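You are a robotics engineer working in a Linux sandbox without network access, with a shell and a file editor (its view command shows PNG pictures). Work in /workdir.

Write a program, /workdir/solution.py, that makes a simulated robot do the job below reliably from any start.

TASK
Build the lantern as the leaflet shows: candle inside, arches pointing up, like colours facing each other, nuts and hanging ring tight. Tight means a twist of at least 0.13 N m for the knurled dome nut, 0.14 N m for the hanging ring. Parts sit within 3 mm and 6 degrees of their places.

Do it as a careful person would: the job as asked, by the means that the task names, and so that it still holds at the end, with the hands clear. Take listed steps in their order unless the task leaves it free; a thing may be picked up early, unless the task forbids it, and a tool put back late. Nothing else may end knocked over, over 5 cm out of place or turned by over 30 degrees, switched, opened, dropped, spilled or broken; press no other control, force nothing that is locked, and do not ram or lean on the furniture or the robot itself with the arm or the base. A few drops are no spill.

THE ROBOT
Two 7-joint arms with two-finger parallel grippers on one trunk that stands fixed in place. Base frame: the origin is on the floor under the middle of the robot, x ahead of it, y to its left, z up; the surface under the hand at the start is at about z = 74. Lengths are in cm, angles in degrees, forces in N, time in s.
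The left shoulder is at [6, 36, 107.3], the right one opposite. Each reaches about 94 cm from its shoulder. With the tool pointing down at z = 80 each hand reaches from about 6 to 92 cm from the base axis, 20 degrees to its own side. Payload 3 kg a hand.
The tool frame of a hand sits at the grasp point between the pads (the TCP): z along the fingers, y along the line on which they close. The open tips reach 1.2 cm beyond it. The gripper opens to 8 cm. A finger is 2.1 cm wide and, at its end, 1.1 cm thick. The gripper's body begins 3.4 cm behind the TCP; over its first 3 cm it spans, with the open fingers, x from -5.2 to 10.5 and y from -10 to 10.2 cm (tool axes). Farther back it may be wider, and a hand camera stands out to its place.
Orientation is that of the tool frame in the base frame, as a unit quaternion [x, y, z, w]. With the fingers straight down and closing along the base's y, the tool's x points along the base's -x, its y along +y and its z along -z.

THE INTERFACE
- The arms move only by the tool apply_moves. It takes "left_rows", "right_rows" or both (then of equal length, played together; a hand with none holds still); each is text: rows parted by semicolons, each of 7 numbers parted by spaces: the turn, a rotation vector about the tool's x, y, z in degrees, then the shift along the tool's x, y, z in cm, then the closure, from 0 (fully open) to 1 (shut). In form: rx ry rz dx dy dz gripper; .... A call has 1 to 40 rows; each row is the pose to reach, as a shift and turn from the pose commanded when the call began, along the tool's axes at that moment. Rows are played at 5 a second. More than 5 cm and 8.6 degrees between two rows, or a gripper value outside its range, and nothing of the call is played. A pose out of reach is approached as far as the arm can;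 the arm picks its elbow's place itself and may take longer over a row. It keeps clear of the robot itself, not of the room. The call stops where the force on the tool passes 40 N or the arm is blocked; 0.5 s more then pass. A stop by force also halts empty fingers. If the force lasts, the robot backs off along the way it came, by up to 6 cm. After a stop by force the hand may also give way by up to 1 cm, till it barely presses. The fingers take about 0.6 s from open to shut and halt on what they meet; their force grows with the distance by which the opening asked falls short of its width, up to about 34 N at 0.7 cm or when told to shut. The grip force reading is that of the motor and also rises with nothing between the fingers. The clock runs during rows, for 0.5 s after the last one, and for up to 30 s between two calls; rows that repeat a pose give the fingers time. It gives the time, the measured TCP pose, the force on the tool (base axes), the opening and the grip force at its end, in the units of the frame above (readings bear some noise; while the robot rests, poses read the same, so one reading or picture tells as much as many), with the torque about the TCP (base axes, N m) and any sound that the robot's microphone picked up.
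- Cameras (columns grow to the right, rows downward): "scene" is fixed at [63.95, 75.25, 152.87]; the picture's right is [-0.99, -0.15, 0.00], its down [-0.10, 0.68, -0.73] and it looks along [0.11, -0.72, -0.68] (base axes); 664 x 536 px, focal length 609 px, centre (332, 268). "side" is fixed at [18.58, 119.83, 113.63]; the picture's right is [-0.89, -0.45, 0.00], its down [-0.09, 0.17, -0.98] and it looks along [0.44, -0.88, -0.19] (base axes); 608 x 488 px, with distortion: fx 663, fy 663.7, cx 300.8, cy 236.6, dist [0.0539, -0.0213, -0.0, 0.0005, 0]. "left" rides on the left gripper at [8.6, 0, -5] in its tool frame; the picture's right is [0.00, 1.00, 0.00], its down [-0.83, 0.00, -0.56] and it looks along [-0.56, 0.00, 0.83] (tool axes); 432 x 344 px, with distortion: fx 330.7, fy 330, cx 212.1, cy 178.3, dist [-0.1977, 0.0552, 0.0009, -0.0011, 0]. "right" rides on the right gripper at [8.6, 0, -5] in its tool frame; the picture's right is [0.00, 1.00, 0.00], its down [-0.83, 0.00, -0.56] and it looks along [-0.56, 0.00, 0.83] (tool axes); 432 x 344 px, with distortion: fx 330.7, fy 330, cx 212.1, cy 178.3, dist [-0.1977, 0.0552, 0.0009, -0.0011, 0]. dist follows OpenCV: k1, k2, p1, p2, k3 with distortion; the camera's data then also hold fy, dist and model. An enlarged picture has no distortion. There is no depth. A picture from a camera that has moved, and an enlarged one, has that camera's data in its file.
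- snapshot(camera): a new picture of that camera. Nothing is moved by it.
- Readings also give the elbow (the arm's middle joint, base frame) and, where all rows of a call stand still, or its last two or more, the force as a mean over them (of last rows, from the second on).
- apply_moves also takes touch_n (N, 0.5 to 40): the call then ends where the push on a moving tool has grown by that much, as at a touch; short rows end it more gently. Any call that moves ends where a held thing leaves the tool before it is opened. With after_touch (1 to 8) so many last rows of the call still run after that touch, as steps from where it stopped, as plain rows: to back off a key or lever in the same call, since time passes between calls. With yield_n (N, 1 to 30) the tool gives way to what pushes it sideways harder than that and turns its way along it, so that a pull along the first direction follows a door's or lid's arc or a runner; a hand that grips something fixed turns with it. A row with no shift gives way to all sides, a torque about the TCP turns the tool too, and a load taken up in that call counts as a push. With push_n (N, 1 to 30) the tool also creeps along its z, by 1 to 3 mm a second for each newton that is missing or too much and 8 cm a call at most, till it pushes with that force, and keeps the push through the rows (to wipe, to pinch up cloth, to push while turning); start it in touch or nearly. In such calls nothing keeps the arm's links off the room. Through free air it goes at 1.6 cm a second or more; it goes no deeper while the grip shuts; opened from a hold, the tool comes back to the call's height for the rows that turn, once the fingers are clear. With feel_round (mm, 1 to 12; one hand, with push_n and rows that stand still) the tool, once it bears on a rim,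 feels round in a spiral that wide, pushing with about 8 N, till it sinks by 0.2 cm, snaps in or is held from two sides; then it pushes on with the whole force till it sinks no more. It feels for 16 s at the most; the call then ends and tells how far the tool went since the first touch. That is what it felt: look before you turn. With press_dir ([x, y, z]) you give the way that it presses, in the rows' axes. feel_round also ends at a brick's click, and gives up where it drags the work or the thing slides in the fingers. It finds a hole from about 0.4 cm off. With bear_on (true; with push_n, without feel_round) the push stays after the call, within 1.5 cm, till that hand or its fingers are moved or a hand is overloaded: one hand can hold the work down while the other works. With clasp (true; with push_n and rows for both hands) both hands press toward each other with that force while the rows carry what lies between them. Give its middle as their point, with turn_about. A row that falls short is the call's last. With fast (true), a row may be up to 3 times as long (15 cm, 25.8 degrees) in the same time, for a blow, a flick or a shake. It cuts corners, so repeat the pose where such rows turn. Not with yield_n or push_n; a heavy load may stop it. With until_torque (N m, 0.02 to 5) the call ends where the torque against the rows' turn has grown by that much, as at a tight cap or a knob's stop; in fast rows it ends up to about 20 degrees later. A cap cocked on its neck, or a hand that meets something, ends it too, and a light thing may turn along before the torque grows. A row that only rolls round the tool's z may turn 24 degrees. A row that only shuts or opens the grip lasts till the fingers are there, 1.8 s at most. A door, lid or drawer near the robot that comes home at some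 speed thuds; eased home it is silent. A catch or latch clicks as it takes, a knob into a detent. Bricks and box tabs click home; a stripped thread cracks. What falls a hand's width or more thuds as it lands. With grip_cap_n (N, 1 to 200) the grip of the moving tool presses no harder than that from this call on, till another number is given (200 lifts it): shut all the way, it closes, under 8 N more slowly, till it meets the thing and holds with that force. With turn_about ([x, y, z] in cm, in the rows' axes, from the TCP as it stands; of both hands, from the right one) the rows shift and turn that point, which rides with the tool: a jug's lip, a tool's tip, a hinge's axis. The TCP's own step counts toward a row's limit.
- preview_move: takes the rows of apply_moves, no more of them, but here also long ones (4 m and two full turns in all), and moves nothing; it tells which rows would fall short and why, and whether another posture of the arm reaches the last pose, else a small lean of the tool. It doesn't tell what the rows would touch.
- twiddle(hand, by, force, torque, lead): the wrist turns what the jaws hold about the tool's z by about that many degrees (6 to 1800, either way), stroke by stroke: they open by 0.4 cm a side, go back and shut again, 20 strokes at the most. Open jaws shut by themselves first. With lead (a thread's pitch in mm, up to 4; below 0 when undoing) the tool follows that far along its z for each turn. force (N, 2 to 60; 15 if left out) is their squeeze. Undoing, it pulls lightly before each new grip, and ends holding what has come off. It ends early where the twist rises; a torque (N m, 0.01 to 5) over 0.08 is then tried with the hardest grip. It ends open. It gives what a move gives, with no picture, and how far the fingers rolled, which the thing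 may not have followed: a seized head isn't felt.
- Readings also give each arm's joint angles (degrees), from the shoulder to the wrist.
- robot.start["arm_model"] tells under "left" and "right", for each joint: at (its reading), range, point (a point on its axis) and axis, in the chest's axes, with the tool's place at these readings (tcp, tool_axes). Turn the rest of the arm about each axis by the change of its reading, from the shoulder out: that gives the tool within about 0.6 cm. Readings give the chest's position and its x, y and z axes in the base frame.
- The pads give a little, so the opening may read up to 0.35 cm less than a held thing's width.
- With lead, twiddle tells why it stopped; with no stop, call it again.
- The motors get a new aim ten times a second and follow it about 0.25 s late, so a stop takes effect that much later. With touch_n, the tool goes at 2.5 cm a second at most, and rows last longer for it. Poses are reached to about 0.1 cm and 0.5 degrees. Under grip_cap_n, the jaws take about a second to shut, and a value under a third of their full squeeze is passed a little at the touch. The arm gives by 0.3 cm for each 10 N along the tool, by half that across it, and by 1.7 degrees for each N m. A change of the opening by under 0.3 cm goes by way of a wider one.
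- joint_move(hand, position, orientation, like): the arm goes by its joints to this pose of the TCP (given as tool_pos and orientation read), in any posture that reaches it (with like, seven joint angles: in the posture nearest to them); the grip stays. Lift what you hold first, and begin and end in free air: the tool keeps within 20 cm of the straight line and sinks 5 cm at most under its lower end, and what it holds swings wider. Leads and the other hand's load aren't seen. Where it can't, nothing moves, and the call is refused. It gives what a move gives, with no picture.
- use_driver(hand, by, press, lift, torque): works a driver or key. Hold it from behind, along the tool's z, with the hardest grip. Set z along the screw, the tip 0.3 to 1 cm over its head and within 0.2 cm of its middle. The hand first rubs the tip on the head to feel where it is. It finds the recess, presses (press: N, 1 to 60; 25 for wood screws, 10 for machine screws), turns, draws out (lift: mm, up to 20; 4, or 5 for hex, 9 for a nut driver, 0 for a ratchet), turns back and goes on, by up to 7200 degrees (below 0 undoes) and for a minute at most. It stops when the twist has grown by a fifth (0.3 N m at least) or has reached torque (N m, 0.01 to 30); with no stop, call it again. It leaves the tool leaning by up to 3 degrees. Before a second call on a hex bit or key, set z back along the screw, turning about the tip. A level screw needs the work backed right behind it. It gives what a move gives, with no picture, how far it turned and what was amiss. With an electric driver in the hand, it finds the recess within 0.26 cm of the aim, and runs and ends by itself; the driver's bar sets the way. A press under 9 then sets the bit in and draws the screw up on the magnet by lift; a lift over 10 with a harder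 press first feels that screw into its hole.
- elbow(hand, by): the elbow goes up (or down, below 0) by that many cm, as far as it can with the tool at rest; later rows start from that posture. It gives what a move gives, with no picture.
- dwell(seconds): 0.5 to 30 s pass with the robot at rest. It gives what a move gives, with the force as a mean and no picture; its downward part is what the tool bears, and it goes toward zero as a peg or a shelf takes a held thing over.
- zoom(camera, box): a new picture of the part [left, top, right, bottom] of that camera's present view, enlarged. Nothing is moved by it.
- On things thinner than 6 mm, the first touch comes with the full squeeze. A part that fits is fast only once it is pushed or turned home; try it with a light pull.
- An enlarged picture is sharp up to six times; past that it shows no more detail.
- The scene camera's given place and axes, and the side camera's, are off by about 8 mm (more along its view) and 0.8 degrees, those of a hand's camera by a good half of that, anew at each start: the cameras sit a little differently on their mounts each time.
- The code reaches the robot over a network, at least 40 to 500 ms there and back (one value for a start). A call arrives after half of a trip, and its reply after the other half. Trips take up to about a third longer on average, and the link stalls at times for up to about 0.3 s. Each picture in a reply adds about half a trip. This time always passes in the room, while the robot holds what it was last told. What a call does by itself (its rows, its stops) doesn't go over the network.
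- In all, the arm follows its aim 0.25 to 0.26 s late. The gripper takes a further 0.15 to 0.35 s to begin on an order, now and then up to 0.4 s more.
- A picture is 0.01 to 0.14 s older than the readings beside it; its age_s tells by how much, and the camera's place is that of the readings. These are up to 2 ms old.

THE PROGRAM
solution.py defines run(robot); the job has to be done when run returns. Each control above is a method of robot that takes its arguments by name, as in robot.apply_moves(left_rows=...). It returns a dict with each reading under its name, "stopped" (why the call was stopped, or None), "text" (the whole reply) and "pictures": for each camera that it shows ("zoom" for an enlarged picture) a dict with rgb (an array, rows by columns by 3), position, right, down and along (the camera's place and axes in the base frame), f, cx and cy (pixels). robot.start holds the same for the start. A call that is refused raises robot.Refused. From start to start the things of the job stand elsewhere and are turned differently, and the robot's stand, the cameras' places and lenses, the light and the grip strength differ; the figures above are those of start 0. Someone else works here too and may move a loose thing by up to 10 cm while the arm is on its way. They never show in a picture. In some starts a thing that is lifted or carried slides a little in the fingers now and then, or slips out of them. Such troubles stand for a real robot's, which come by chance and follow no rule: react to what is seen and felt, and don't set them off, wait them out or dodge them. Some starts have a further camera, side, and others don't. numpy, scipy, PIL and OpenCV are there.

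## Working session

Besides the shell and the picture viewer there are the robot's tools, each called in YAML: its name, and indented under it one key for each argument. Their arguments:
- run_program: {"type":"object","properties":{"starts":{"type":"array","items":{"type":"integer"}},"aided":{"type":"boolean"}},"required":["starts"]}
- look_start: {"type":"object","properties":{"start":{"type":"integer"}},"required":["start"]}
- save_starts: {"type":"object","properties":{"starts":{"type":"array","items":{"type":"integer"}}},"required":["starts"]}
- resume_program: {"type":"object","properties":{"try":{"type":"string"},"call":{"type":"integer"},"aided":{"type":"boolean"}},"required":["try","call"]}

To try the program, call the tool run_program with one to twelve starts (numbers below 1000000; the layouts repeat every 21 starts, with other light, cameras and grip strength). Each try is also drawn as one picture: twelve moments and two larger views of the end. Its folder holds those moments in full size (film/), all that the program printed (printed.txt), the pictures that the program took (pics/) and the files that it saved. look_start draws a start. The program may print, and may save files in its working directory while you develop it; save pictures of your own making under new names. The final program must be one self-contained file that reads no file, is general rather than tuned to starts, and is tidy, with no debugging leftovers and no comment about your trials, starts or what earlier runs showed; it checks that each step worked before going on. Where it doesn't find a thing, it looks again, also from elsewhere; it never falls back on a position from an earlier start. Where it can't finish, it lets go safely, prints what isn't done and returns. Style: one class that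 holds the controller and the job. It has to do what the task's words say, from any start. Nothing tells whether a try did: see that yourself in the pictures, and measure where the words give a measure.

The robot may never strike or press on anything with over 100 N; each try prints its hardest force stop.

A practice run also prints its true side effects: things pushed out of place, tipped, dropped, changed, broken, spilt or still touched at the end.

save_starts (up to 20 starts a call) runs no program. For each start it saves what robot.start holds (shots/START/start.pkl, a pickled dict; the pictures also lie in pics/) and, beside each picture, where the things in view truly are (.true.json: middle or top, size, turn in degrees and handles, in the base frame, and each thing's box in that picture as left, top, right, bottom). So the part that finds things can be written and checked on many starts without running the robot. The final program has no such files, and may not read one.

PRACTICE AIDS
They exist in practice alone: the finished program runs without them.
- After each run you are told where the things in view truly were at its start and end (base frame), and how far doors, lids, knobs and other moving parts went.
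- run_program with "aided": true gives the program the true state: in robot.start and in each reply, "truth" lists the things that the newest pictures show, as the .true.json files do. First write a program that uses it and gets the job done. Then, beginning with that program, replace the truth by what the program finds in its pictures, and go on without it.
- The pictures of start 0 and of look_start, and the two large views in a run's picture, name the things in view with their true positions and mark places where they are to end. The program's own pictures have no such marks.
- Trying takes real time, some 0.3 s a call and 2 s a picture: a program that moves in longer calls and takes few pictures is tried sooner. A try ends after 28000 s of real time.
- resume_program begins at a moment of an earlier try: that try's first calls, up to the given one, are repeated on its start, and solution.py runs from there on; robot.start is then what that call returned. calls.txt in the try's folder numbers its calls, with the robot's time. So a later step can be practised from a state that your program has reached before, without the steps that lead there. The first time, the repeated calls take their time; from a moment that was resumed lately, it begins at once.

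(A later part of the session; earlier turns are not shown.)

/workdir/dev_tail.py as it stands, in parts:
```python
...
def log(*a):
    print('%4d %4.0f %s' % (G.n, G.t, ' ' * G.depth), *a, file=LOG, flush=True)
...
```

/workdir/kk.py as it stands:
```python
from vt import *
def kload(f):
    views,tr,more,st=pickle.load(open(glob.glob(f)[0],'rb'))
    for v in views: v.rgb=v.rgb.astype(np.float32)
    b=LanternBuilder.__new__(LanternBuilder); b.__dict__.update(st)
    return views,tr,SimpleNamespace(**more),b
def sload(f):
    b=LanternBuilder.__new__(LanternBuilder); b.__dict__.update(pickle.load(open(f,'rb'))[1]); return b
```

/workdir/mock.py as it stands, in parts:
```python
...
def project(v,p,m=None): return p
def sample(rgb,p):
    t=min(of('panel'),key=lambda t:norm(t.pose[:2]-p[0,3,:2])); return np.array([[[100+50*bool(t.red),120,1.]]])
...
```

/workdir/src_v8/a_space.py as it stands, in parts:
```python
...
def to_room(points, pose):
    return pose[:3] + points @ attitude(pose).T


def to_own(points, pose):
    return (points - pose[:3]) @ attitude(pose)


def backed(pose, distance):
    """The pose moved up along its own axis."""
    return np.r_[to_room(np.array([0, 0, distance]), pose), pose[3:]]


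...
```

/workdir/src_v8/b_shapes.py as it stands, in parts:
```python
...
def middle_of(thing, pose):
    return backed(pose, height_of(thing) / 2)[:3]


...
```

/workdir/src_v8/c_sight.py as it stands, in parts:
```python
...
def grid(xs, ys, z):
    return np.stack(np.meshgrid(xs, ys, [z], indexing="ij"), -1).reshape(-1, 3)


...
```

```bash
cd /workdir; for s in 8 3; do echo "=== $s"; awk '/fit_panel/{f=1} f' runs/036_start$s/log.txt | grep -v -E "^\s*[0-9]+ +[0-9]+ +(\. |~ pillar|~ base|hover|~ held pil)" | cut -c1-190 | sed "s/{'name.*//" | head -$([ $s = 8 ] && echo 32 || echo 150); done
```

```text
=== 8
 395  808  fit_panel r True
 402  828      ~ panel rack [ 83.12  32.88  74.   -13.68] moved [0.12 0.28 0.51] seen 0.84 
 402  828      ~ panel [ 81.42  25.87  74.8  -13.82] moved [ 0.01 -0.01 -0.14] seen 1.00 true d=[-0.02  0.03] z=74.8 dyaw=-0 tilt=0
 402  828      ~ panel [ 82.56  30.53  74.8  -13.72] moved [ 0.01 -0.01 -0.04] seen 1.00 true d=[-0.06 -0.03] z=74.8 dyaw=-0 tilt=0
 402  828      ~ panel [ 83.68  35.2   74.8  -13.69] moved [-0.   -0.   -0.02] seen 1.00 true d=[ 0.02 -0.  ] z=74.8 dyaw=-0 tilt=0
 402  828      ~ panel [ 84.82  39.87  74.8  -13.69] moved [-0.    0.   -0.01] seen 1.00 true d=[-0.02  0.03] z=74.8 dyaw=-0 tilt=0
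 402  828      holder [False, False, True, True]
 402  828      grip l panel view
 412  844       gripped True [ 83.68  35.18  83.82 -13.67  -0.34   0.04] w 0.24 36.9 offset [-0.  0. -9.  0. -0. -0.]
 414  848      CHAOS drop panel [ 80.04  27.43  88.86 -15.06  -0.13  -0.03]
 414  848      !! travel the panel was dropped for a test
 414  848   hunt l panel
 420  860    ~ recognised panel [ 80.5   28.55  74.91 346.12   4.12  15.49] seen 0.57 true d=[-0.03  0.04] z=74.8 dyaw=-0 tilt=16 
 420  860  fit_panel l True
 420  860     relocate l panel [66.38  0.37 74.   69.56  0.    0.  ]
 420  860      slide l panel
 420  860      !! relocate the panel cannot be brought within easy reach
 420  860   hunt l panel
 427  908    ~ recognised panel [ 80.48  28.52  74.87 345.96   4.03  15.2 ] seen 0.53 true d=[-0.02  0.04] z=74.8 dyaw=0 tilt=16 
 427  908  fit_panel l True
 427  908     relocate l panel [66.38  0.37 74.   69.56  0.    0.  ]
 427  908      slide l panel
 427  908      !! relocate the panel cannot be brought within easy reach
 427  908   hunt l panel
 434  955    ~ recognised panel [ 80.5   28.57  74.91 166.34   4.16  15.54] seen 0.52 true d=[-0.03  0.02] z=74.8 dyaw=-0 tilt=16 
 441 1003    ~ recognised panel [ 80.12  40.04  74.98 426.58 -91.65  25.07] seen 0.41 true d=[-0.32  1.23] z=74.8 dyaw=-81 tilt=0 
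 448 1049    ~ recognised panel [ 62.79   3.94  75.62 247.57 -84.75  30.81] seen 0.42 true d=[13.62 23.34] z=74.8 dyaw=-82 tilt=5 
 455 1097    ~ recognised panel [ 80.48  28.65  74.96 166.69   4.08  16.17] seen 0.53 true d=[-0.01 -0.  ] z=74.8 dyaw=-1 tilt=16 
 462 1144    ~ recognised panel [ 80.5   28.57  74.84 166.58   3.84  15.26] seen 0.52 true d=[-0.06 -0.  ] z=74.8 dyaw=-1 tilt=16 
 462 1144  fit_panel l True
 462 1144     relocate l panel [66.38  0.37 74.   69.56  0.    0.  ]
 462 1144      slide l panel
=== 3
 403  742  fit_panel r True
 410  758      ~ panel rack [82.61 27.28 74.    6.34] moved [ 0.01 -0.12  0.62] seen 0.83 
 410  758      ~ panel [83.42 20.09 74.8   6.3 ] moved [ 0.01 -0.03 -0.04] seen 1.00 true d=[-0.02  0.11] z=74.8 dyaw=-0 tilt=0
 410  758      ~ panel [82.87 24.87 74.8   6.08] moved [-0.01 -0.02 -0.26] seen 1.00 true d=[-0.07  0.13] z=74.8 dyaw=-0 tilt=0
 410  758      ~ panel [82.34 29.67 74.8   6.02] moved [-0.01  0.   -0.32] seen 0.94 true d=[-0.04  0.03] z=74.8 dyaw=-0 tilt=0
 410  758      ~ panel [81.82 34.45 74.8   6.39] moved [-0.    0.01  0.05] seen 0.94 true d=[-0.02  0.05] z=74.8 dyaw=-0 tilt=0
 410  758      holder [False, False, True, True]
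 410  758      grip l panel view
 420  774       gripped True [82.37 29.67 83.87  6.19  0.34  0.13] w 0.28 22.1 offset [ 0.  0. -9. -0. -0. -0.]
 422  777      CHAOS drop panel [79.77 24.31 88.94  3.32 -0.12 -0.01]
 422  777      !! travel the panel was dropped for a test
 422  777   hunt l panel
 428  789    ~ recognised panel [ 80.29  24.86  76.61 189.38  -0.02   4.13] seen 0.64 true d=[0.01 0.11] z=76.6 dyaw=-0 tilt=5 
 428  789  fit_panel l True
 432  828       located panel [ 80.33  24.87  76.61 189.21  -0.36   3.93] true d=[-0.06  0.09] z=76.6 dyaw=-0 tilt=5
 432  828      grip l panel view
 446  853       gripped True [80.31 24.2  86.3   9.18 -0.09  4.02] w 0.5 22.2 offset [  0.    0.   -9.7 180.   -0.   -0. ]
 453  867     ~ held panel [  0.02   0.    -9.83 180.    -0.02  -0.  ] moved [ 0.02  0.   -0.13 -0.02 -0.  ] seen 0.75 true d=[-0.08 -0.03] z=88.7 dyaw=-0 tilt=0
 465  888     let go panel [ 66.67  -3.76  75.57 167.26   0.22   0.09]
 469  894     ~ panel [ 66.67  -3.73  75.7  347.12] moved [ 0.1   0.02 -0.05] seen 0.90 true d=[-0.07  0.03] z=75.6 dyaw=-0 tilt=0
 469  894  == step 9 done True cpu 49
 469  894  fit_panel l True
 471  898      ~ panel rack [82.51 27.3  74.    7.86] moved [-0.1   0.02  1.52] seen 0.56 
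 471  898      ~ panel [83.5  20.15 74.8   8.26] moved [ 0.01 -0.02  0.41] seen 1.00 true d=[0.   0.05] z=74.8 dyaw=-0 tilt=0
 471  898      ~ panel [82.49 23.82 74.8  16.46] moved [-0.34 -1.1   8.61] seen 0.19 true d=[ 1.01 -3.62] z=74.8 dyaw=-8 tilt=0
 471  898      ~ panel [81.52 34.45 74.8   7.85] moved [-0.    0.02 -0.01] seen 0.89 true d=[-0.02  0.05] z=74.8 dyaw=0 tilt=0
 471  898      !! check_holder a panel is not in its rack
 471  898   hunt l panel
 477  912    ~ recognised panel [ 82.17  37.2   74.77 190.55   3.91  15.88] seen 0.36 true d=[-0.32 -1.28] z=74.8 dyaw=-3 tilt=0 
 484  959    ~ recognised panel [ 87.24  34.09  75.27 117.49  83.83   6.62] seen 0.41 true d=[-0.58  0.82] z=74.8 dyaw=71 tilt=0 
 491 1005    ~ recognised panel [ 63.47   3.37  75.5  255.99 -87.43  19.17] seen 0.47 true d=[-1.95 -5.95] z=75.6 dyaw=-89 tilt=0 
 498 1052    ~ recognised panel [  93.99   18.99   83.34  412.02  -59.13 -134.  ] seen 0.37 true d=[-11.65  -1.42] z=74.8 dyaw=-44 tilt=0 
 505 1098    ~ recognised panel [ 87.08  29.66  78.16 103.   107.23  17.93] seen 0.37 true d=[-0.72  5.66] z=74.8 dyaw=85 tilt=0 
 505 1098  fit_panel l True
 511 1140      ~ panel rack [82.54 27.23 74.    8.03] moved [ 0.03 -0.07  0.18] seen 0.67 
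 511 1140      ~ panel [83.54 20.09 74.8   8.31] moved [-0.01 -0.01  0.28] seen 1.00 true d=[-0.04  0.11] z=74.8 dyaw=-0 tilt=0
 511 1140      ~ panel [82.05 33.87 74.8   8.31] moved [ 0.51 -0.48  0.28] seen 0.83 true d=[-0.55  0.63] z=74.8 dyaw=-0 tilt=0
 511 1140      holder [False, True]
 511 1140      grip l panel view
 520 1154       gripped True [81.93 33.86 83.79  8.38 -0.22 -0.13] w 0.28 21.8 offset [ 0.  0. -9. -0. -0. -0.]
 522 1158      CHAOS drop panel [79.69 28.64 88.69  4.36  0.01  0.01]
 522 1158      !! travel the panel was dropped for a test
 522 1158   hunt l panel
 528 1169    ~ recognised panel [ 78.07  26.92  75.13 195.49   4.6   56.35] seen 0.82 true d=[-0.02  0.01] z=74.0 dyaw=-8 tilt=57 
 528 1169  fit_panel l True
 532 1208       located panel [ 78.18  26.94  75.1  193.79   4.81  56.06] true d=[-0.11 -0.03] z=74.0 dyaw=-7 tilt=57
 532 1208     relocate l panel [67.53  0.33 74.   77.16  0.    0.  ]
 536 1227        located panel [ 78.2   26.92  75.12 194.08   5.04  56.05] true d=[-0.11 -0.01] z=74.0 dyaw=-7 tilt=57
 536 1227       grip l panel view
 544 1245        gripped True [ 77.83  23.22  77.64 -87.01  16.91 -18.76] w 7.21 21.7 offset [ -4.35   0.    -1.16 270.   -75.     0.  ]
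 545 1246      set_aside l [[ 68.32  32.    74.98 108.69  56.27   0.  ] [ 68.32  32.    74.98 108.69  56.27   0.  ] [ 61.84  35.75  74.98 228.69 -28.13  48.73] [ 68.78  35.31  74.98 158.69  
 550 1263        let go panel [ 68.29  32.02  75.12 108.71  56.2    0.17]
 554 1272       located panel [68.53 31.94 74.2  94.25 89.89  7.25] true d=[-0.05  0.08] z=74.0 dyaw=1 tilt=90
 554 1272      grip l panel view
 571 1305       gripped True [67.29 31.79 75.3   4.81 -0.02  0.57] w 7.19 21.9 offset [ 1.28  0.03 -1.06 89.54 89.94 -0.5 ]
 572 1307      hand_over l
 572 1307       !! hand_over the panel cannot be passed on
 572 1307  fit_panel l True
 572 1307    set_aside l
 577 1323      let go panel [69.22 31.97 74.21 89.42 90.05  0.22]
 581 1330       located panel [ 69.12  31.86  74.22 449.53  89.71   0.18] true d=[-0.02  0.05] z=74.0 dyaw=0 tilt=90
 581 1330      grip l panel view
 593 1355       gripped True [67.91 31.93 75.3   0.11 -0.34  1.03] w 7.17 22.3 offset [  1.19  -0.09  -1.09 450.56  89.93   0.17]
 594 1357       CHAOS drop panel [ 69.28  31.57  89.31 449.99  89.59   0.36]
 594 1357       !! rise the panel was dropped for a test
 594 1357   hunt l panel
 600 1368    ~ recognised panel [69.66 31.4  74.17 90.02 90.15 -0.15] seen 0.82 true d=[0.04 0.09] z=74.0 dyaw=-0 tilt=90 
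 600 1368  fit_panel l True
 604 1383       located panel [ 69.7   31.45  74.28 449.48  90.34   0.09] true d=[-0.    0.05] z=74.0 dyaw=1 tilt=90
 604 1383      grip l panel view
 620 1411       gripped True [  63.6    31.4    75.36 -180.      0.46    1.03] w 7.19 21.7 offset [ -6.12  -0.04  -1.15 630.51 -89.77  -0.09]
 621 1412      hand_over l
 622 1419        !! travel the panel slipped out of the fingers
 623 1420   hunt l panel
 629 1436    ~ recognised panel [68.75 -8.2  75.16 96.11 89.2  23.12] seen 0.63 true d=[-0.12  0.1 ] z=74.0 dyaw=10 tilt=94 
 629 1436  fit_panel l True
 629 1436     relocate l panel [67.53  0.33 74.   77.16  0.    0.  ]
 629 1436      slide l panel
 641 1485        located panel [ 69.12 -11.23  74.14 103.67  87.53  20.32] true d=[0.05 0.  ] z=74.0 dyaw=-1 tilt=90
 641 1485     relocate r panel [67.53  0.33 74.   77.16  0.    0.  ]
 641 1485      slide r panel
 650 1516        located panel [ 69.22 -14.62  74.14 103.63  87.55  20.41] true d=[0.05 0.  ] z=74.0 dyaw=-1 tilt=90
 654 1526       located panel [ 69.16 -14.61  74.15 103.88  87.46  20.8 ] true d=[0.1  0.01] z=74.0 dyaw=-1 tilt=90
 654 1526      grip r panel view
 669 1552       gripped True [ 63.34 -15.89  75.29 193.44   0.42  -0.64] w 7.21 22.1 offset [ -5.96   0.08  -1.17 -90.28 -89.64   0.09]
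 670 1554      hand_over r
 672 1561       ~ held panel [ -6.14   0.07  -1.17 -90.61 -89.81   0.6 ] moved [ 0.   -0.01 -0.18 -0.17  0.33] seen 0.57 true d=[ 0.01 -0.05] z=98.0 dyaw=-1 tilt=0
 681 1583       ~ held panel [ -0.     0.    -9.72 180.     0.01   0.02] moved [-0.    0.    0.08  0.01  0.02] seen 0.71 true d=[ 0.06 -0.01] z=98.0 dyaw=0 tilt=0
 682 1586       CHAOS drop panel [74.24  0.28 88.73 -0.23 -0.13  0.1 ]
 682 1586       !! travel the panel was dropped for a test
 682 1586   hunt l panel
 689 1602    ~ recognised panel [ 76.56   4.76  74.31 307.05 -67.84 -56.95] seen 0.78 true d=[-0.04  0.1 ] z=74.0 dyaw=3 tilt=89 
 689 1602  fit_panel l True
 689 1602     relocate l panel [67.53  0.33 74.   77.16  0.    0.  ]
 693 1624        located panel [ 76.6    4.75  74.37 307.73 -67.55 -57.11] true d=[-0.07  0.09] z=74.0 dyaw=2 tilt=89
 693 1624       grip l panel view
 709 1652        gripped True [  81.26    8.58   75.56 -139.87    2.56   -0.65] w 7.17 22.2 offset [  6.07  -0.1   -1.04 449.71  89.99   0.08]
 710 1654      set_aside l [[ 69.2   32.    74.32 447.04  88.58   0.  ] [ 69.2   32.    74.32 447.04  88.58   0.  ] [ 61.4   36.5   74.32 567.04 -44.29  76.71] [ 69.34  35.98  74.32 497.04  
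 715 1671        let go panel [ 69.32  31.87  74.35 446.77  88.5   -0.22]
 719 1679       located panel [ 69.25  31.97  74.24 449.25  90.19  -0.45] true d=[-0.05  0.1 ] z=74.0 dyaw=1 tilt=90
 719 1679      grip l panel view
 733 1709       gripped True [68.04 32.04 75.34 -0.23  0.34  0.46] w 7.18 21.8 offset [  1.26  -0.12  -1.11 450.05  89.85  -0.09]
 734 1711       !! rise the panel slipped out of the fingers
 736 1714   hunt l panel
 742 1725    ~ recognised panel [ 68.13  31.83  74.16 277.86 -73.19  -9.99] seen 0.65 true d=[ 0.02 -0.  ] z=74.0 dyaw=0 tilt=106 
 742 1725  fit_panel l True
 746 1745       located panel [ 68.15  31.87  74.24 278.77 -72.65 -10.36] true d=[ 0.02 -0.07] z=74.0 dyaw=-1 tilt=106
 746 1745      grip l panel view
 762 1776       gripped True [70.38 32.23 75.28  8.15  1.34  0.56] w 7.18 22.2 offset [ -2.34  -0.03  -0.99 269.87 -74.81   0.07]
 763 1777      hand_over l
 765 1783       ~ held panel [ -2.36  -0.02  -1.3  269.9  -74.58   0.01] moved [ 0.3   0.   -0.1   0.23 -0.04] seen 0.50 true d=[0.   0.08] z=101.4 dyaw=-0 tilt=165
 773 1802       ~ held panel [ -0.05  -0.    -9.71 180.    -0.68  -0.01] moved [-0.05 -0.    0.09 -0.68 -0.01] seen 0.87 true d=[-0.03 -0.02] z=101.3 dyaw=-0 tilt=165
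 779 1812     ~ held panel [ -0.03  -0.    -9.75 180.    -0.7    0.  ] moved [ 0.02 -0.   -0.04 -0.02  0.01] seen 0.86 true d=[-0.    0.01] z=88.8 dyaw=-0 tilt=179
 788 1830     let go panel [ 68.41   4.51  75.54 347.14   0.34  -0.12]
 792 1835     ~ panel [ 68.33   4.52  75.52 167.23] moved [-0.06  0.09 -0.03] seen 0.85 true d=[ 0.07 -0.02] z=75.6 dyaw=-0 tilt=180
 792 1835  == step 10 done True cpu 380
 792 1835  fit_panel r False
 792 1835     relocate r panel [67.47  0.34 74.   77.26  0.    0.  ]
 792 1835      slide r panel
 792 1835      !! relocate the panel cannot be brought within easy reach
 792 1835   hunt r panel
 798 1855    ~ recognised panel [ 81.96  10.58  74.09 246.77 -83.17  35.24] seen 0.77 true d=[0.06 0.05] z=74.0 dyaw=-1 tilt=90 
 798 1855  fit_panel r False
 798 1855     relocate r panel [67.47  0.34 74.   77.26  0.    0.  ]
 798 1855      slide r panel
 798 1855      !! relocate the panel cannot be brought within easy reach
 798 1855   hunt r panel
 805 1881    ~ recognised panel [ 82.02  10.55  74.09 247.37 -82.37  35.3 ] seen 0.74 true d=[0.  0.1] z=74.0 dyaw=-1 tilt=90 
 805 1881  fit_panel l False
 805 1881     relocate l panel [67.47  0.34 74.   77.26  0.    0.  ]
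 805 1881      slide l panel
 805 1881      !! relocate the panel cannot be brought within easy reach
 805 1881   hunt l panel
 812 1907    ~ recognised panel [ 82.01  10.54  74.1  247.29 -82.27  35.33] seen 0.73 true d=[0.02 0.11] z=74.0 dyaw=-1 tilt=90 
 812 1907  fit_panel l False
 812 1907     relocate l panel [67.47  0.34 74.   77.26  0.    0.  ]
 812 1907      slide l panel
 812 1907      !! relocate the panel cannot be brought within easy reach
 812 1907   hunt l panel
 819 1932    ~ recognised panel [ 82.01  10.54  74.13 247.11 -82.37  35.45] seen 0.75 true d=[0.01 0.11] z=74.0 dyaw=-1 tilt=90 
 819 1932  fit_panel l False
 819 1932     relocate l panel [67.47  0.34 74.   77.26  0.    0.  ]
 819 1932      slide l panel
 819 1932      !! relocate the panel cannot be brought within easy reach
 819 1932   hunt l panel
 826 1958    ~ recognised panel [ 82.02  10.55  74.12 247.27 -82.4   35.43] seen 0.75 true d=[0.   0.11] z=74.0 dyaw=-1 tilt=90 
 826 1958  fit_panel l False
 826 1958     relocate l panel [67.47  0.34 74.   77.26  0.    0.  ]
 826 1958      slide l panel
 826 1958      !! relocate the panel cannot be brought within easy reach
```

```bash
cd /workdir; for s in 17 13; do echo "=== $s"; awk '/fit_panel/{f=1} f' runs/036_start$s/log.txt | grep -E "CHAOS|recognised|located|!!|gripped|slide|== step|~ panel rack" | cut -c1-150 | sed "s/{'name.*//" | head -60; done; ls runs/0[23]*/k*locpanel.pkl | wc -l
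```

```text
=== 17
 365  852      ~ panel rack [79.07 29.21 74.   33.91] moved [ 0.07  0.21 -0.4 ] seen 0.73 
 370  863       gripped True [77.73 31.22 83.84 34.3   0.19  0.18] w 0.24 38.0 offset [ 0. -0. -9.  0. -0. -0.]
 372  867      CHAOS drop panel [75.32 25.82 89.01 27.29  0.11 -0.03]
 372  867      !! travel the panel was dropped for a test
 378  878    ~ recognised panel [ 71.56  25.09  74.16 212.9  -49.07  74.79] seen 0.78 true d=[-0.01 -0.04] z=74.0 dyaw=0 tilt=90 
 378  878      slide l panel
 388  922        located panel [ 61.38  26.19  74.19 212.36 -48.56  75.76] true d=[-0.09 -0.01] z=74.0 dyaw=1 tilt=90
 392  935       located panel [ 61.45  26.21  74.21 211.37 -48.24  76.02] true d=[-0.13 -0.02] z=74.0 dyaw=2 tilt=90
 407  965       gripped True [ 63.87  22.41  75.35 -57.8   -0.96  -0.78] w 7.18 37.9 offset [ -4.53   0.01  -1.09 269.98 -90.19   0.34]
 439 1034  == step 9 done True cpu 25
 446 1052      ~ panel rack [79.1  29.25 74.   34.01] moved [0.03 0.04 0.1 ] seen 0.47 
 459 1073       gripped True [75.08 35.19 83.76 33.97  0.04  0.25] w 0.24 37.9 offset [ 0. -0. -9.  0. -0. -0.]
 460 1075       CHAOS drop panel [75.09 35.14 88.98 33.97  0.04  0.08]
 460 1075       !! rise the panel was dropped for a test
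 466 1086    ~ recognised panel [ 75.1   35.09  74.85 213.91   2.5   -2.66] seen 0.62 true d=[-0.08 -0.03] z=74.8 dyaw=0 tilt=3 
 470 1125       located panel [ 75.05  35.15  74.81 214.25   2.21  -2.37] true d=[-0.05 -0.06] z=74.8 dyaw=-0 tilt=3
 476 1138       gripped True [74.66 35.53 84.47 34.44  2.2  -2.08] w 0.23 37.9 offset [ -0.    0.   -9.7 180.   -0.   -0. ]
 497 1180  == step 10 done True cpu 52
 499 1184      ~ panel rack [79.65 28.7  74.   33.5 ] moved [ 0.55 -0.55 -0.5 ] seen 0.39 
 499 1184      !! check_holder the panel rack is not where it was
 505 1198    ~ recognised panel rack [ 85.15  21.12  73.93 217.69   0.     0.  ] seen 0.33  None
 512 1224    ~ recognised panel rack [ 82.28  24.78  73.98 214.07   0.     0.  ] seen 0.27  None
 519 1246    ~ recognised panel rack [ 86.34  27.25  74.07 123.95   0.     0.  ] seen 0.45  None
 526 1272    ~ recognised panel rack [ 84.64  21.5   73.97 215.31   0.     0.  ] seen 0.32  None
 533 1296    ~ recognised panel rack [ 84.8   21.48  74.1  218.04   0.     0.  ] seen 0.35  None
 539 1316      ~ panel rack [ 86.26  27.38  74.07 124.3 ] moved [-0.08  0.13  0.35] seen 0.42 
 539 1316      !! check_holder a panel is not in its rack
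 545 1329    ~ recognised panel [ 80.8   28.68  74.87 217.    -0.08  11.92] seen 0.44 true d=[-0.11 -0.61] z=74.8 dyaw=-3 tilt=4 
 552 1377    ~ recognised panel [ 72.58  28.25  74.59 307.6  -73.73 -49.7 ] seen 0.40 true d=[ 3.81 -4.16] z=74.8 dyaw=86 tilt=4 
 559 1424    ~ recognised panel [ 59.55   6.32  75.86 260.12 -90.06  13.82] seen 0.45 true d=[-0.39  2.17] z=75.6 dyaw=-88 tilt=0 
 566 1472    ~ recognised panel [ 80.53  27.41  74.85 214.65  -2.19   3.96] seen 0.64 true d=[-0.03 -0.05] z=74.8 dyaw=-1 tilt=4 
 573 1520    ~ recognised panel [ 84.14  31.67  74.53 121.87  71.9   48.44] seen 0.43 true d=[ 0.87 -1.77] z=74.8 dyaw=-88 tilt=4 
 580 1568    ~ recognised panel [ 80.24  37.87  73.79 108.97  75.02  51.11] seen 0.41 true d=[ 4.75 -7.95] z=74.8 dyaw=-75 tilt=4 
 587 1616    ~ recognised panel [ 69.86   4.8   75.54 443.07  88.58 -12.07] seen 0.47 true d=[-0.41  2.2 ] z=75.6 dyaw=89 tilt=0 
 594 1664    ~ recognised panel [ 84.11  31.69  74.5  121.93  71.64  48.57] seen 0.46 true d=[ 0.88 -1.77] z=74.8 dyaw=-88 tilt=4 
 601 1712    ~ recognised panel [ 70.42  31.26  74.25 298.56 -71.89 -46.82] seen 0.44 true d=[ 5.93 -7.09] z=74.8 dyaw=-85 tilt=4 
 605 1750       located panel [ 80.49  27.35  74.83 214.16  -2.45   3.66] true d=[-0.01 -0.01] z=74.8 dyaw=-0 tilt=4
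 619 1773       gripped True [80.97 26.76 84.6  34.22 -2.6   3.4 ] w 0.22 38.1 offset [  0.    0.   -9.7 180.   -0.   -0. ]
 638 1811  == step 11 done True cpu 432
 638 1811      slide l panel
 638 1811      !! relocate the panel cannot be brought within easy reach
 644 1830    ~ recognised panel [ 60.99  -0.8   75.58 351.41 -13.28 -90.14] seen 0.46 true d=[-2.14 -0.14] z=75.6 dyaw=-89 tilt=0 
 651 1878    ~ recognised panel [ 84.32  31.96  74.4  129.03  73.94  51.5 ] seen 0.50 true d=[ 3.25 -5.59] z=74.8 dyaw=85 tilt=0 
 660 1934    ~ recognised panel [ 58.9    1.99  75.7  263.36 -90.12  12.66] seen 0.46 true d=[-0.95 -1.96] z=75.6 dyaw=89 tilt=0 
 667 1981    ~ recognised panel [ 69.94   8.19  77.15 265.87  10.96  74.14] seen 0.40 true d=[-4.9   4.47] z=75.6 dyaw=86 tilt=0 
 674 2029    ~ recognised panel [ 60.82  -2.04  75.77 343.64 -12.02 -87.6 ] seen 0.43 true d=[-1.92  1.09] z=75.6 dyaw=-82 tilt=0 
 674 2029      slide l panel
 681 2078        !! locate the panel is not where it was
 687 2096    ~ recognised panel [ 83.29  23.57  74.86 216.64   0.     0.  ] seen 0.56 true d=[ 0.01 -0.17] z=74.8 dyaw=-3 tilt=0 
 695 2142       located panel [ 83.21  23.45  74.73 219.21   0.     0.  ] true d=[ 0.09 -0.05] z=74.8 dyaw=-5 tilt=0
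 704 2159       gripped True [  83.23   23.47   83.82 -141.1    -0.07   -0.15] w 0.27 38.2 offset [  0.   0.  -9. 360.  -0.  -0.]
 706 2162      CHAOS drop panel [ 79.83  18.87  89.12 228.41  -0.02  -0.19]
 706 2162      !! travel the panel was dropped for a test
 713 2179    ~ recognised panel [ 82.98  17.86  74.84 280.02 -91.01  -9.46] seen 0.81 true d=[ 0.05 -0.  ] z=74.0 dyaw=-5 tilt=93 
 713 2179      slide l panel
 723 2227        !! locate the panel is not where it was
 729 2245    ~ recognised panel [ 63.13  22.1   74.17 205.11 -37.88  81.49] seen 0.81 true d=[-0.02  0.02] z=74.0 dyaw=-0 tilt=90 
 734 2269       located panel [ 63.1   22.09  74.26 204.82 -38.16  81.71] true d=[0.   0.02] z=74.0 dyaw=0 tilt=90
 749 2299       gripped True [ 64.17  19.81  75.25 -65.25  -0.25   0.03] w 7.17 37.6 offset [ -2.52   0.03  -0.98 270.16 -89.79  -0.2 ]
 778 2364  == step 12 done True cpu 309
=== 13
 365  669      ~ panel rack [82.23 31.94 74.   24.53] moved [ 0.03  0.14 -1.2 ] seen 0.81 
 378  687       gripped True [81.25 34.03 83.73 24.35  0.2   0.16] w 0.26 26.2 offset [ 0.  0. -9.  0. -0. -0.]
 379  689       CHAOS drop panel [81.18 34.   88.86 24.24 -0.39  0.1 ]
 379  689       !! rise the panel was dropped for a test
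 385  700    ~ recognised panel [81.77 34.21 74.78 25.97  0.    0.  ] seen 0.39 true d=[ 0.23 -0.01] z=74.8 dyaw=-1 tilt=2 
 392  746    ~ recognised panel [ 80.07  34.52  75.54 564.63   8.87 -20.54] seen 0.40 true d=[0.02 2.07] z=74.8 dyaw=0 tilt=0 
 399  792    ~ recognised panel [81.85 33.9  74.9  24.5   0.    0.  ] seen 0.40 true d=[0.15 0.3 ] z=74.8 dyaw=1 tilt=2 
 406  838    ~ recognised panel [ 84.47  39.97  77.15 116.27  97.89  45.47] seen 0.39 true d=[-0.69  0.52] z=74.8 dyaw=89 tilt=0 
 413  884    ~ recognised panel [ 73.11  35.58  81.36 384.25 -80.84 -37.59] seen 0.39 true d=[1.48 0.62] z=74.8 dyaw=1 tilt=0 
 413  884    !! hunt the panel is not to be found
 420  930    ~ recognised panel [ 75.57  35.14  77.39 416.96 -78.19 -38.72] seen 0.33 true d=[-0.92  0.95] z=74.8 dyaw=-32 tilt=0 
 427  976    ~ recognised panel [ 80.01  34.59  75.55 564.61   8.54 -20.11] seen 0.38 true d=[0.04 2.03] z=74.8 dyaw=0 tilt=0 
 434 1022    ~ recognised panel [  69.19    2.61   85.76  304.49 -156.84  -61.5 ] seen 0.42 true d=[15.14 22.31] z=74.8 dyaw=81 tilt=0 
 441 1068    ~ recognised panel [ 76.82  33.82  84.8  110.08 164.92  67.47] seen 0.34 true d=[2.63 4.64] z=74.8 dyaw=-85 tilt=0 
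 448 1114    ~ recognised panel [81.78 34.19 74.95 24.65  0.    0.  ] seen 0.48 true d=[0.22 0.01] z=74.8 dyaw=0 tilt=2 
 456 1158       located panel [ 78.47  37.44  75.05 196.75 -38.11  82.67] true d=[1.35 1.48] z=74.8 dyaw=8 tilt=2
 456 1158      slide l panel
 456 1158      !! relocate the panel cannot be brought within easy reach
 462 1175    ~ recognised panel [ 82.    34.05  74.89 206.06   0.     0.  ] seen 0.57 true d=[0.   0.15] z=74.8 dyaw=-1 tilt=2 
 470 1219       located panel [ 82.05  34.    74.82 204.75   0.     0.  ] true d=[-0.05  0.2 ] z=74.8 dyaw=0 tilt=2
 484 1238       gripped True [82.01 34.05 83.86 24.49 -0.02  0.11] w 0.25 25.9 offset [  0.   0.  -9. 180.  -0.  -0.]
 500 1266  == step 9 done True cpu 434
 502 1271      ~ panel rack [82.48 31.31 74.   24.54] moved [ 0.25 -0.63  0.01] seen 0.70 
 516 1290       gripped True [79.47 37.89 83.73 24.82  0.02 -0.11] w 0.24 25.4 offset [ 0. -0. -9. -0. -0. -0.]
 532 1318  == step 10 done True cpu 3
 534 1323      ~ panel rack [82.37 31.5  74.   24.98] moved [-0.11  0.2   0.44] seen 0.54 
 544 1338       gripped True [85.46 24.94 83.74 25.12  6.33  2.7 ] w 0.28 25.9 offset [-1.1   0.   -8.93  0.   -7.    0.  ]
 546 1341      CHAOS drop panel [84.52 24.37 89.25 17.22 -0.84  0.69]
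 546 1341      !! travel the panel was dropped for a test
 552 1352    ~ recognised panel [ 84.22  16.87  74.18 172.14  11.82  89.61] seen 0.85 true d=[ 0.06 -0.01] z=74.0 dyaw=-0 tilt=90 
 552 1352      slide l panel
 561 1390        located panel [ 80.74  15.21  74.23 172.19  11.61  89.42] true d=[ 0.03 -0.05] z=74.0 dyaw=1 tilt=90
 565 1398       located panel [ 80.74  15.23  74.27 172.04  11.7   89.52] true d=[ 0.03 -0.08] z=74.0 dyaw=1 tilt=90
 580 1424       gripped True [ 80.57  14.03  75.28 -97.7   -0.79   0.38] w 7.2 26.6 offset [ -1.21   0.04  -1.02 270.08 -90.09   0.23]
 609 1483  == step 11 done True cpu 24
 616 1500      ~ panel rack [82.34 31.95 74.   24.75] moved [-0.03  0.44 -0.23] seen 0.61 
 629 1518       gripped True [83.5  29.38 83.76 24.37  0.11  0.02] w 0.23 26.0 offset [ 0.  0. -9.  0. -0. -0.]
 631 1521      CHAOS drop panel [79.34 21.92 88.82 20.98  0.16 -0.22]
 631 1521      !! travel the panel was dropped for a test
 637 1531    ~ recognised panel [ 80.    16.23  74.18 142.6   53.65  72.35] seen 0.83 true d=[ 0.1  -0.05] z=74.0 dyaw=0 tilt=90 
 641 1548       located panel [ 80.03  16.19  74.17 143.08  53.67  72.2 ] true d=[ 0.07 -0.01] z=74.0 dyaw=-0 tilt=90
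 652 1571       gripped True [  76.43   11.36   75.24 -126.61   -0.36    0.2 ] w 7.17 25.6 offset [ -6.01  -0.03  -1.02 269.75 -90.06   0.02]
 684 1632  == step 12 done True cpu 19
47
```

```bash
cd /workdir; export OMP_NUM_THREADS=1; cat > t55.py <<'E'
from kk import *
def tint(view,pose,xs,z):
    red,green,_=sample(view.rgb,project(view,to_room(grid(xs,[0],z),pose))[None])[0].T+8
    return np.median(np.log(red/green))
for f in sorted(glob.glob('runs/0[23]*/k*locpanel.pkl')):
    try: views,tr,m,b=kload(f)
    except Exception: continue
    p=m.pose; mid=middle_of(m.thing,p); t=min([t for t in tr if 'glazed' in t['name']],key=lambda t:norm(np.array(t['centre'])-mid))
    out=[]
    for v in views:
        e=to_own(v.eye,backed(p,5.2)); out.append([abs(e[1])/norm(e)]+[tint(v,p,xs,z) for xs,z in ((np.linspace(-1.2,1.2,7),5.2),([-1.6,-1.4,1.4,1.6],2.1),([-1.6,-1.4,1.4,1.6],8.3))])
    print(f[5:26],t['name'][:3],'tilt',t.get('tilt'),'est %.0f'%norm(p[4:]),*np.array(out))
E
python3 t55.py
```

```text
026_start5/k0485_locp gre tilt 4 est 4 [ 0.61 -0.72 -0.36  0.4 ] [ 0.05 -0.1   0.08  0.14]
028_start12/k0051_loc gre tilt 0 est 91 [0.82 0.29 0.25 0.24] [0.86 0.25 0.26 0.23]
028_start19/k0059_loc red tilt 90 est 90 [0.81 1.48 1.5  0.37] [0.81 1.46 1.47 0.34]
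028_start19/k0063_loc red tilt 90 est 90 [0.82 1.48 1.48 0.35] [0.83 1.47 1.47 0.36]
028_start19/k0117_loc red tilt 90 est 90 [0.82 1.47 1.47 0.36] [0.82 1.49 1.47 0.34]
028_start19/k0157_loc red tilt 77 est 78 [0.92 1.38 1.35 0.29] [0.92 1.36 1.35 0.17]
028_start19/k0193_loc red tilt 90 est 90 [0.81 1.48 1.5  0.31] [0.81 1.48 1.46 0.36]
028_start19/k0197_loc red tilt 90 est 90 [0.82 1.48 1.45 0.31] [0.82 1.5  1.49 0.07]
029_start16/k0516_loc gre tilt 90 est 91 [ 0.84 -1.09 -1.08  0.31] [ 0.8  -1.08 -1.07  0.24]
029_start16/k0520_loc gre tilt 90 est 90 [ 0.82 -1.1  -1.08  0.29] [ 0.72 -1.03 -1.01  0.14]
029_start16/k0530_loc gre tilt 90 est 90 [ 0.82 -1.08 -1.08  0.28] [ 0.87 -1.06 -1.03  0.22]
029_start16/k0534_loc gre tilt 90 est 90 [ 0.82 -1.07 -1.07  0.28] [ 0.82 -1.1  -1.07  0.29]
033_start4/k0658_locp gre tilt 90 est 90 [ 0.84 -1.01 -1.02  0.08] [ 0.83 -1.03 -1.02  0.33]
033_start4/k0662_locp gre tilt 90 est 90 [ 0.82 -1.02 -1.01  0.28] [ 0.83 -0.97 -0.88  0.04]
033_start6/k0501_locp red tilt 90 est 89 [0.79 1.43 1.44 0.28] [0.85 1.45 1.42 0.3 ]
033_start6/k0505_locp red tilt 90 est 90 [0.83 1.43 1.42 0.3 ] [0.79 1.44 1.43 0.28]
033_start6/k0527_locp red tilt 90 est 90 [0.83 1.48 1.48 0.25] [0.83 1.48 1.48 0.2 ]
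033_start8/k0469_locp red tilt 4 est 3 [0.6  1.11 0.94 0.11] [0.2  0.31 0.3  0.  ]
034_start17/k0533_loc red tilt 90 est 90 [0.81 1.46 1.47 0.32] [0.82 1.45 1.45 0.29]
034_start17/k0537_loc red tilt 90 est 90 [0.82 1.47 1.45 0.32] [0.83 1.47 1.46 0.3 ]
034_start7/k0602_locp gre tilt 90 est 90 [ 0.79 -1.01 -0.99  0.3 ] [ 0.9  -0.86 -0.96  0.  ]
034_start7/k0611_locp gre tilt 90 est 90 [ 0.8  -0.96 -0.65  0.27] [ 0.92 -0.93 -1.    0.06]
034_start7/k0620_locp gre tilt 90 est 90 [ 0.83 -0.99 -1.    0.31] [ 0.86 -0.01 -0.71  0.  ]
034_start7/k0629_locp gre tilt 90 est 90 [ 0.8  -0.97 -0.64  0.27] [ 0.92 -0.95 -0.99  0.06]
034_start7/k0633_locp gre tilt 90 est 90 [ 0.83 -0.   -0.68  0.13] [ 0.92 -1.   -0.99  0.26]
034_start7/k0657_locp gre tilt 90 est 90 [ 0.82 -1.   -0.98  0.3 ] [ 0.83 -0.86 -0.52  0.03]
036_start13/k0456_loc red tilt 2 est 91 [0.87 0.91 0.41 0.84] [0.86 0.25 0.24 0.25]
036_start13/k0561_loc gre tilt 90 est 90 [ 0.82 -1.12 -1.1   0.26] [ 0.82 -1.13 -1.12  0.28]
036_start13/k0565_loc gre tilt 90 est 90 [ 0.82 -1.11 -1.09  0.28] [ 0.82 -1.11 -1.14  0.27]
036_start13/k0641_loc gre tilt 90 est 90 [ 0.82 -1.12 -1.11  0.27] [ 0.83 -1.12 -1.1   0.26]
036_start17/k0388_loc red tilt 90 est 90 [0.82 1.46 1.48 0.31] [0.82 1.47 1.48 0.32]
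036_start17/k0392_loc red tilt 90 est 90 [0.83 1.47 1.47 0.27] [0.82 1.46 1.47 0.31]
036_start17/k0470_loc red tilt 3 est 3 [0.5  1.02 0.85 0.07] [0.05 0.45 0.41 0.27]
036_start17/k0605_loc gre tilt 4 est 4 [ 0.62 -0.83 -0.74  0.38] [ 0.06 -0.09  0.09  0.12]
036_start17/k0734_loc gre tilt 90 est 90 [ 0.83 -1.07 -1.04  0.32] [ 0.83 -1.07 -1.04  0.33]
036_start3/k0432_locp red tilt 5 est 4 [0.66 1.15 1.04 0.21] [0.43 0.41 0.05 0.36]
036_start3/k0532_locp red tilt 57 est 56 [0.84 1.38 1.37 0.17] [0.97 1.41 1.38 0.15]
036_start3/k0536_locp red tilt 57 est 56 [0.84 1.39 1.37 0.17] [0.97 1.38 1.37 0.16]
036_start3/k0554_locp red tilt 90 est 90 [0.86 1.37 1.36 0.17] [0.86 1.39 1.41 0.16]
036_start3/k0581_locp red tilt 90 est 90 [0.82 1.35 1.36 0.2 ] [0.83 1.37 1.36 0.22]
036_start3/k0604_locp red tilt 90 est 90 [0.83 1.38 1.35 0.17] [0.82 1.38 1.38 0.11]
036_start3/k0641_locp gre tilt 90 est 90 [ 0.84 -1.11 -1.07  0.26] [ 0.8  -1.09 -1.08  0.2 ]
036_start3/k0650_locp gre tilt 90 est 90 [ 0.82 -1.08 -1.07  0.25] [ 0.82 -1.08 -1.08  0.21]
036_start3/k0654_locp gre tilt 90 est 90 [ 0.82  0.   -0.83  0.01] [ 0.83 -1.09 -1.08  0.19]
036_start3/k0693_locp gre tilt 89 est 88 [ 0.85 -1.15 -1.14  0.22] [ 0.84 -1.15 -1.12  0.16]
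036_start3/k0719_locp gre tilt 90 est 90 [ 0.83 -1.17 -1.15  0.17] [ 0.83 -1.18 -1.18  0.12]
036_start3/k0746_locp gre tilt 106 est 73 [ 0.81 -1.16  0.2  -1.16] [ 0.95 -1.18  0.18 -1.17]
```

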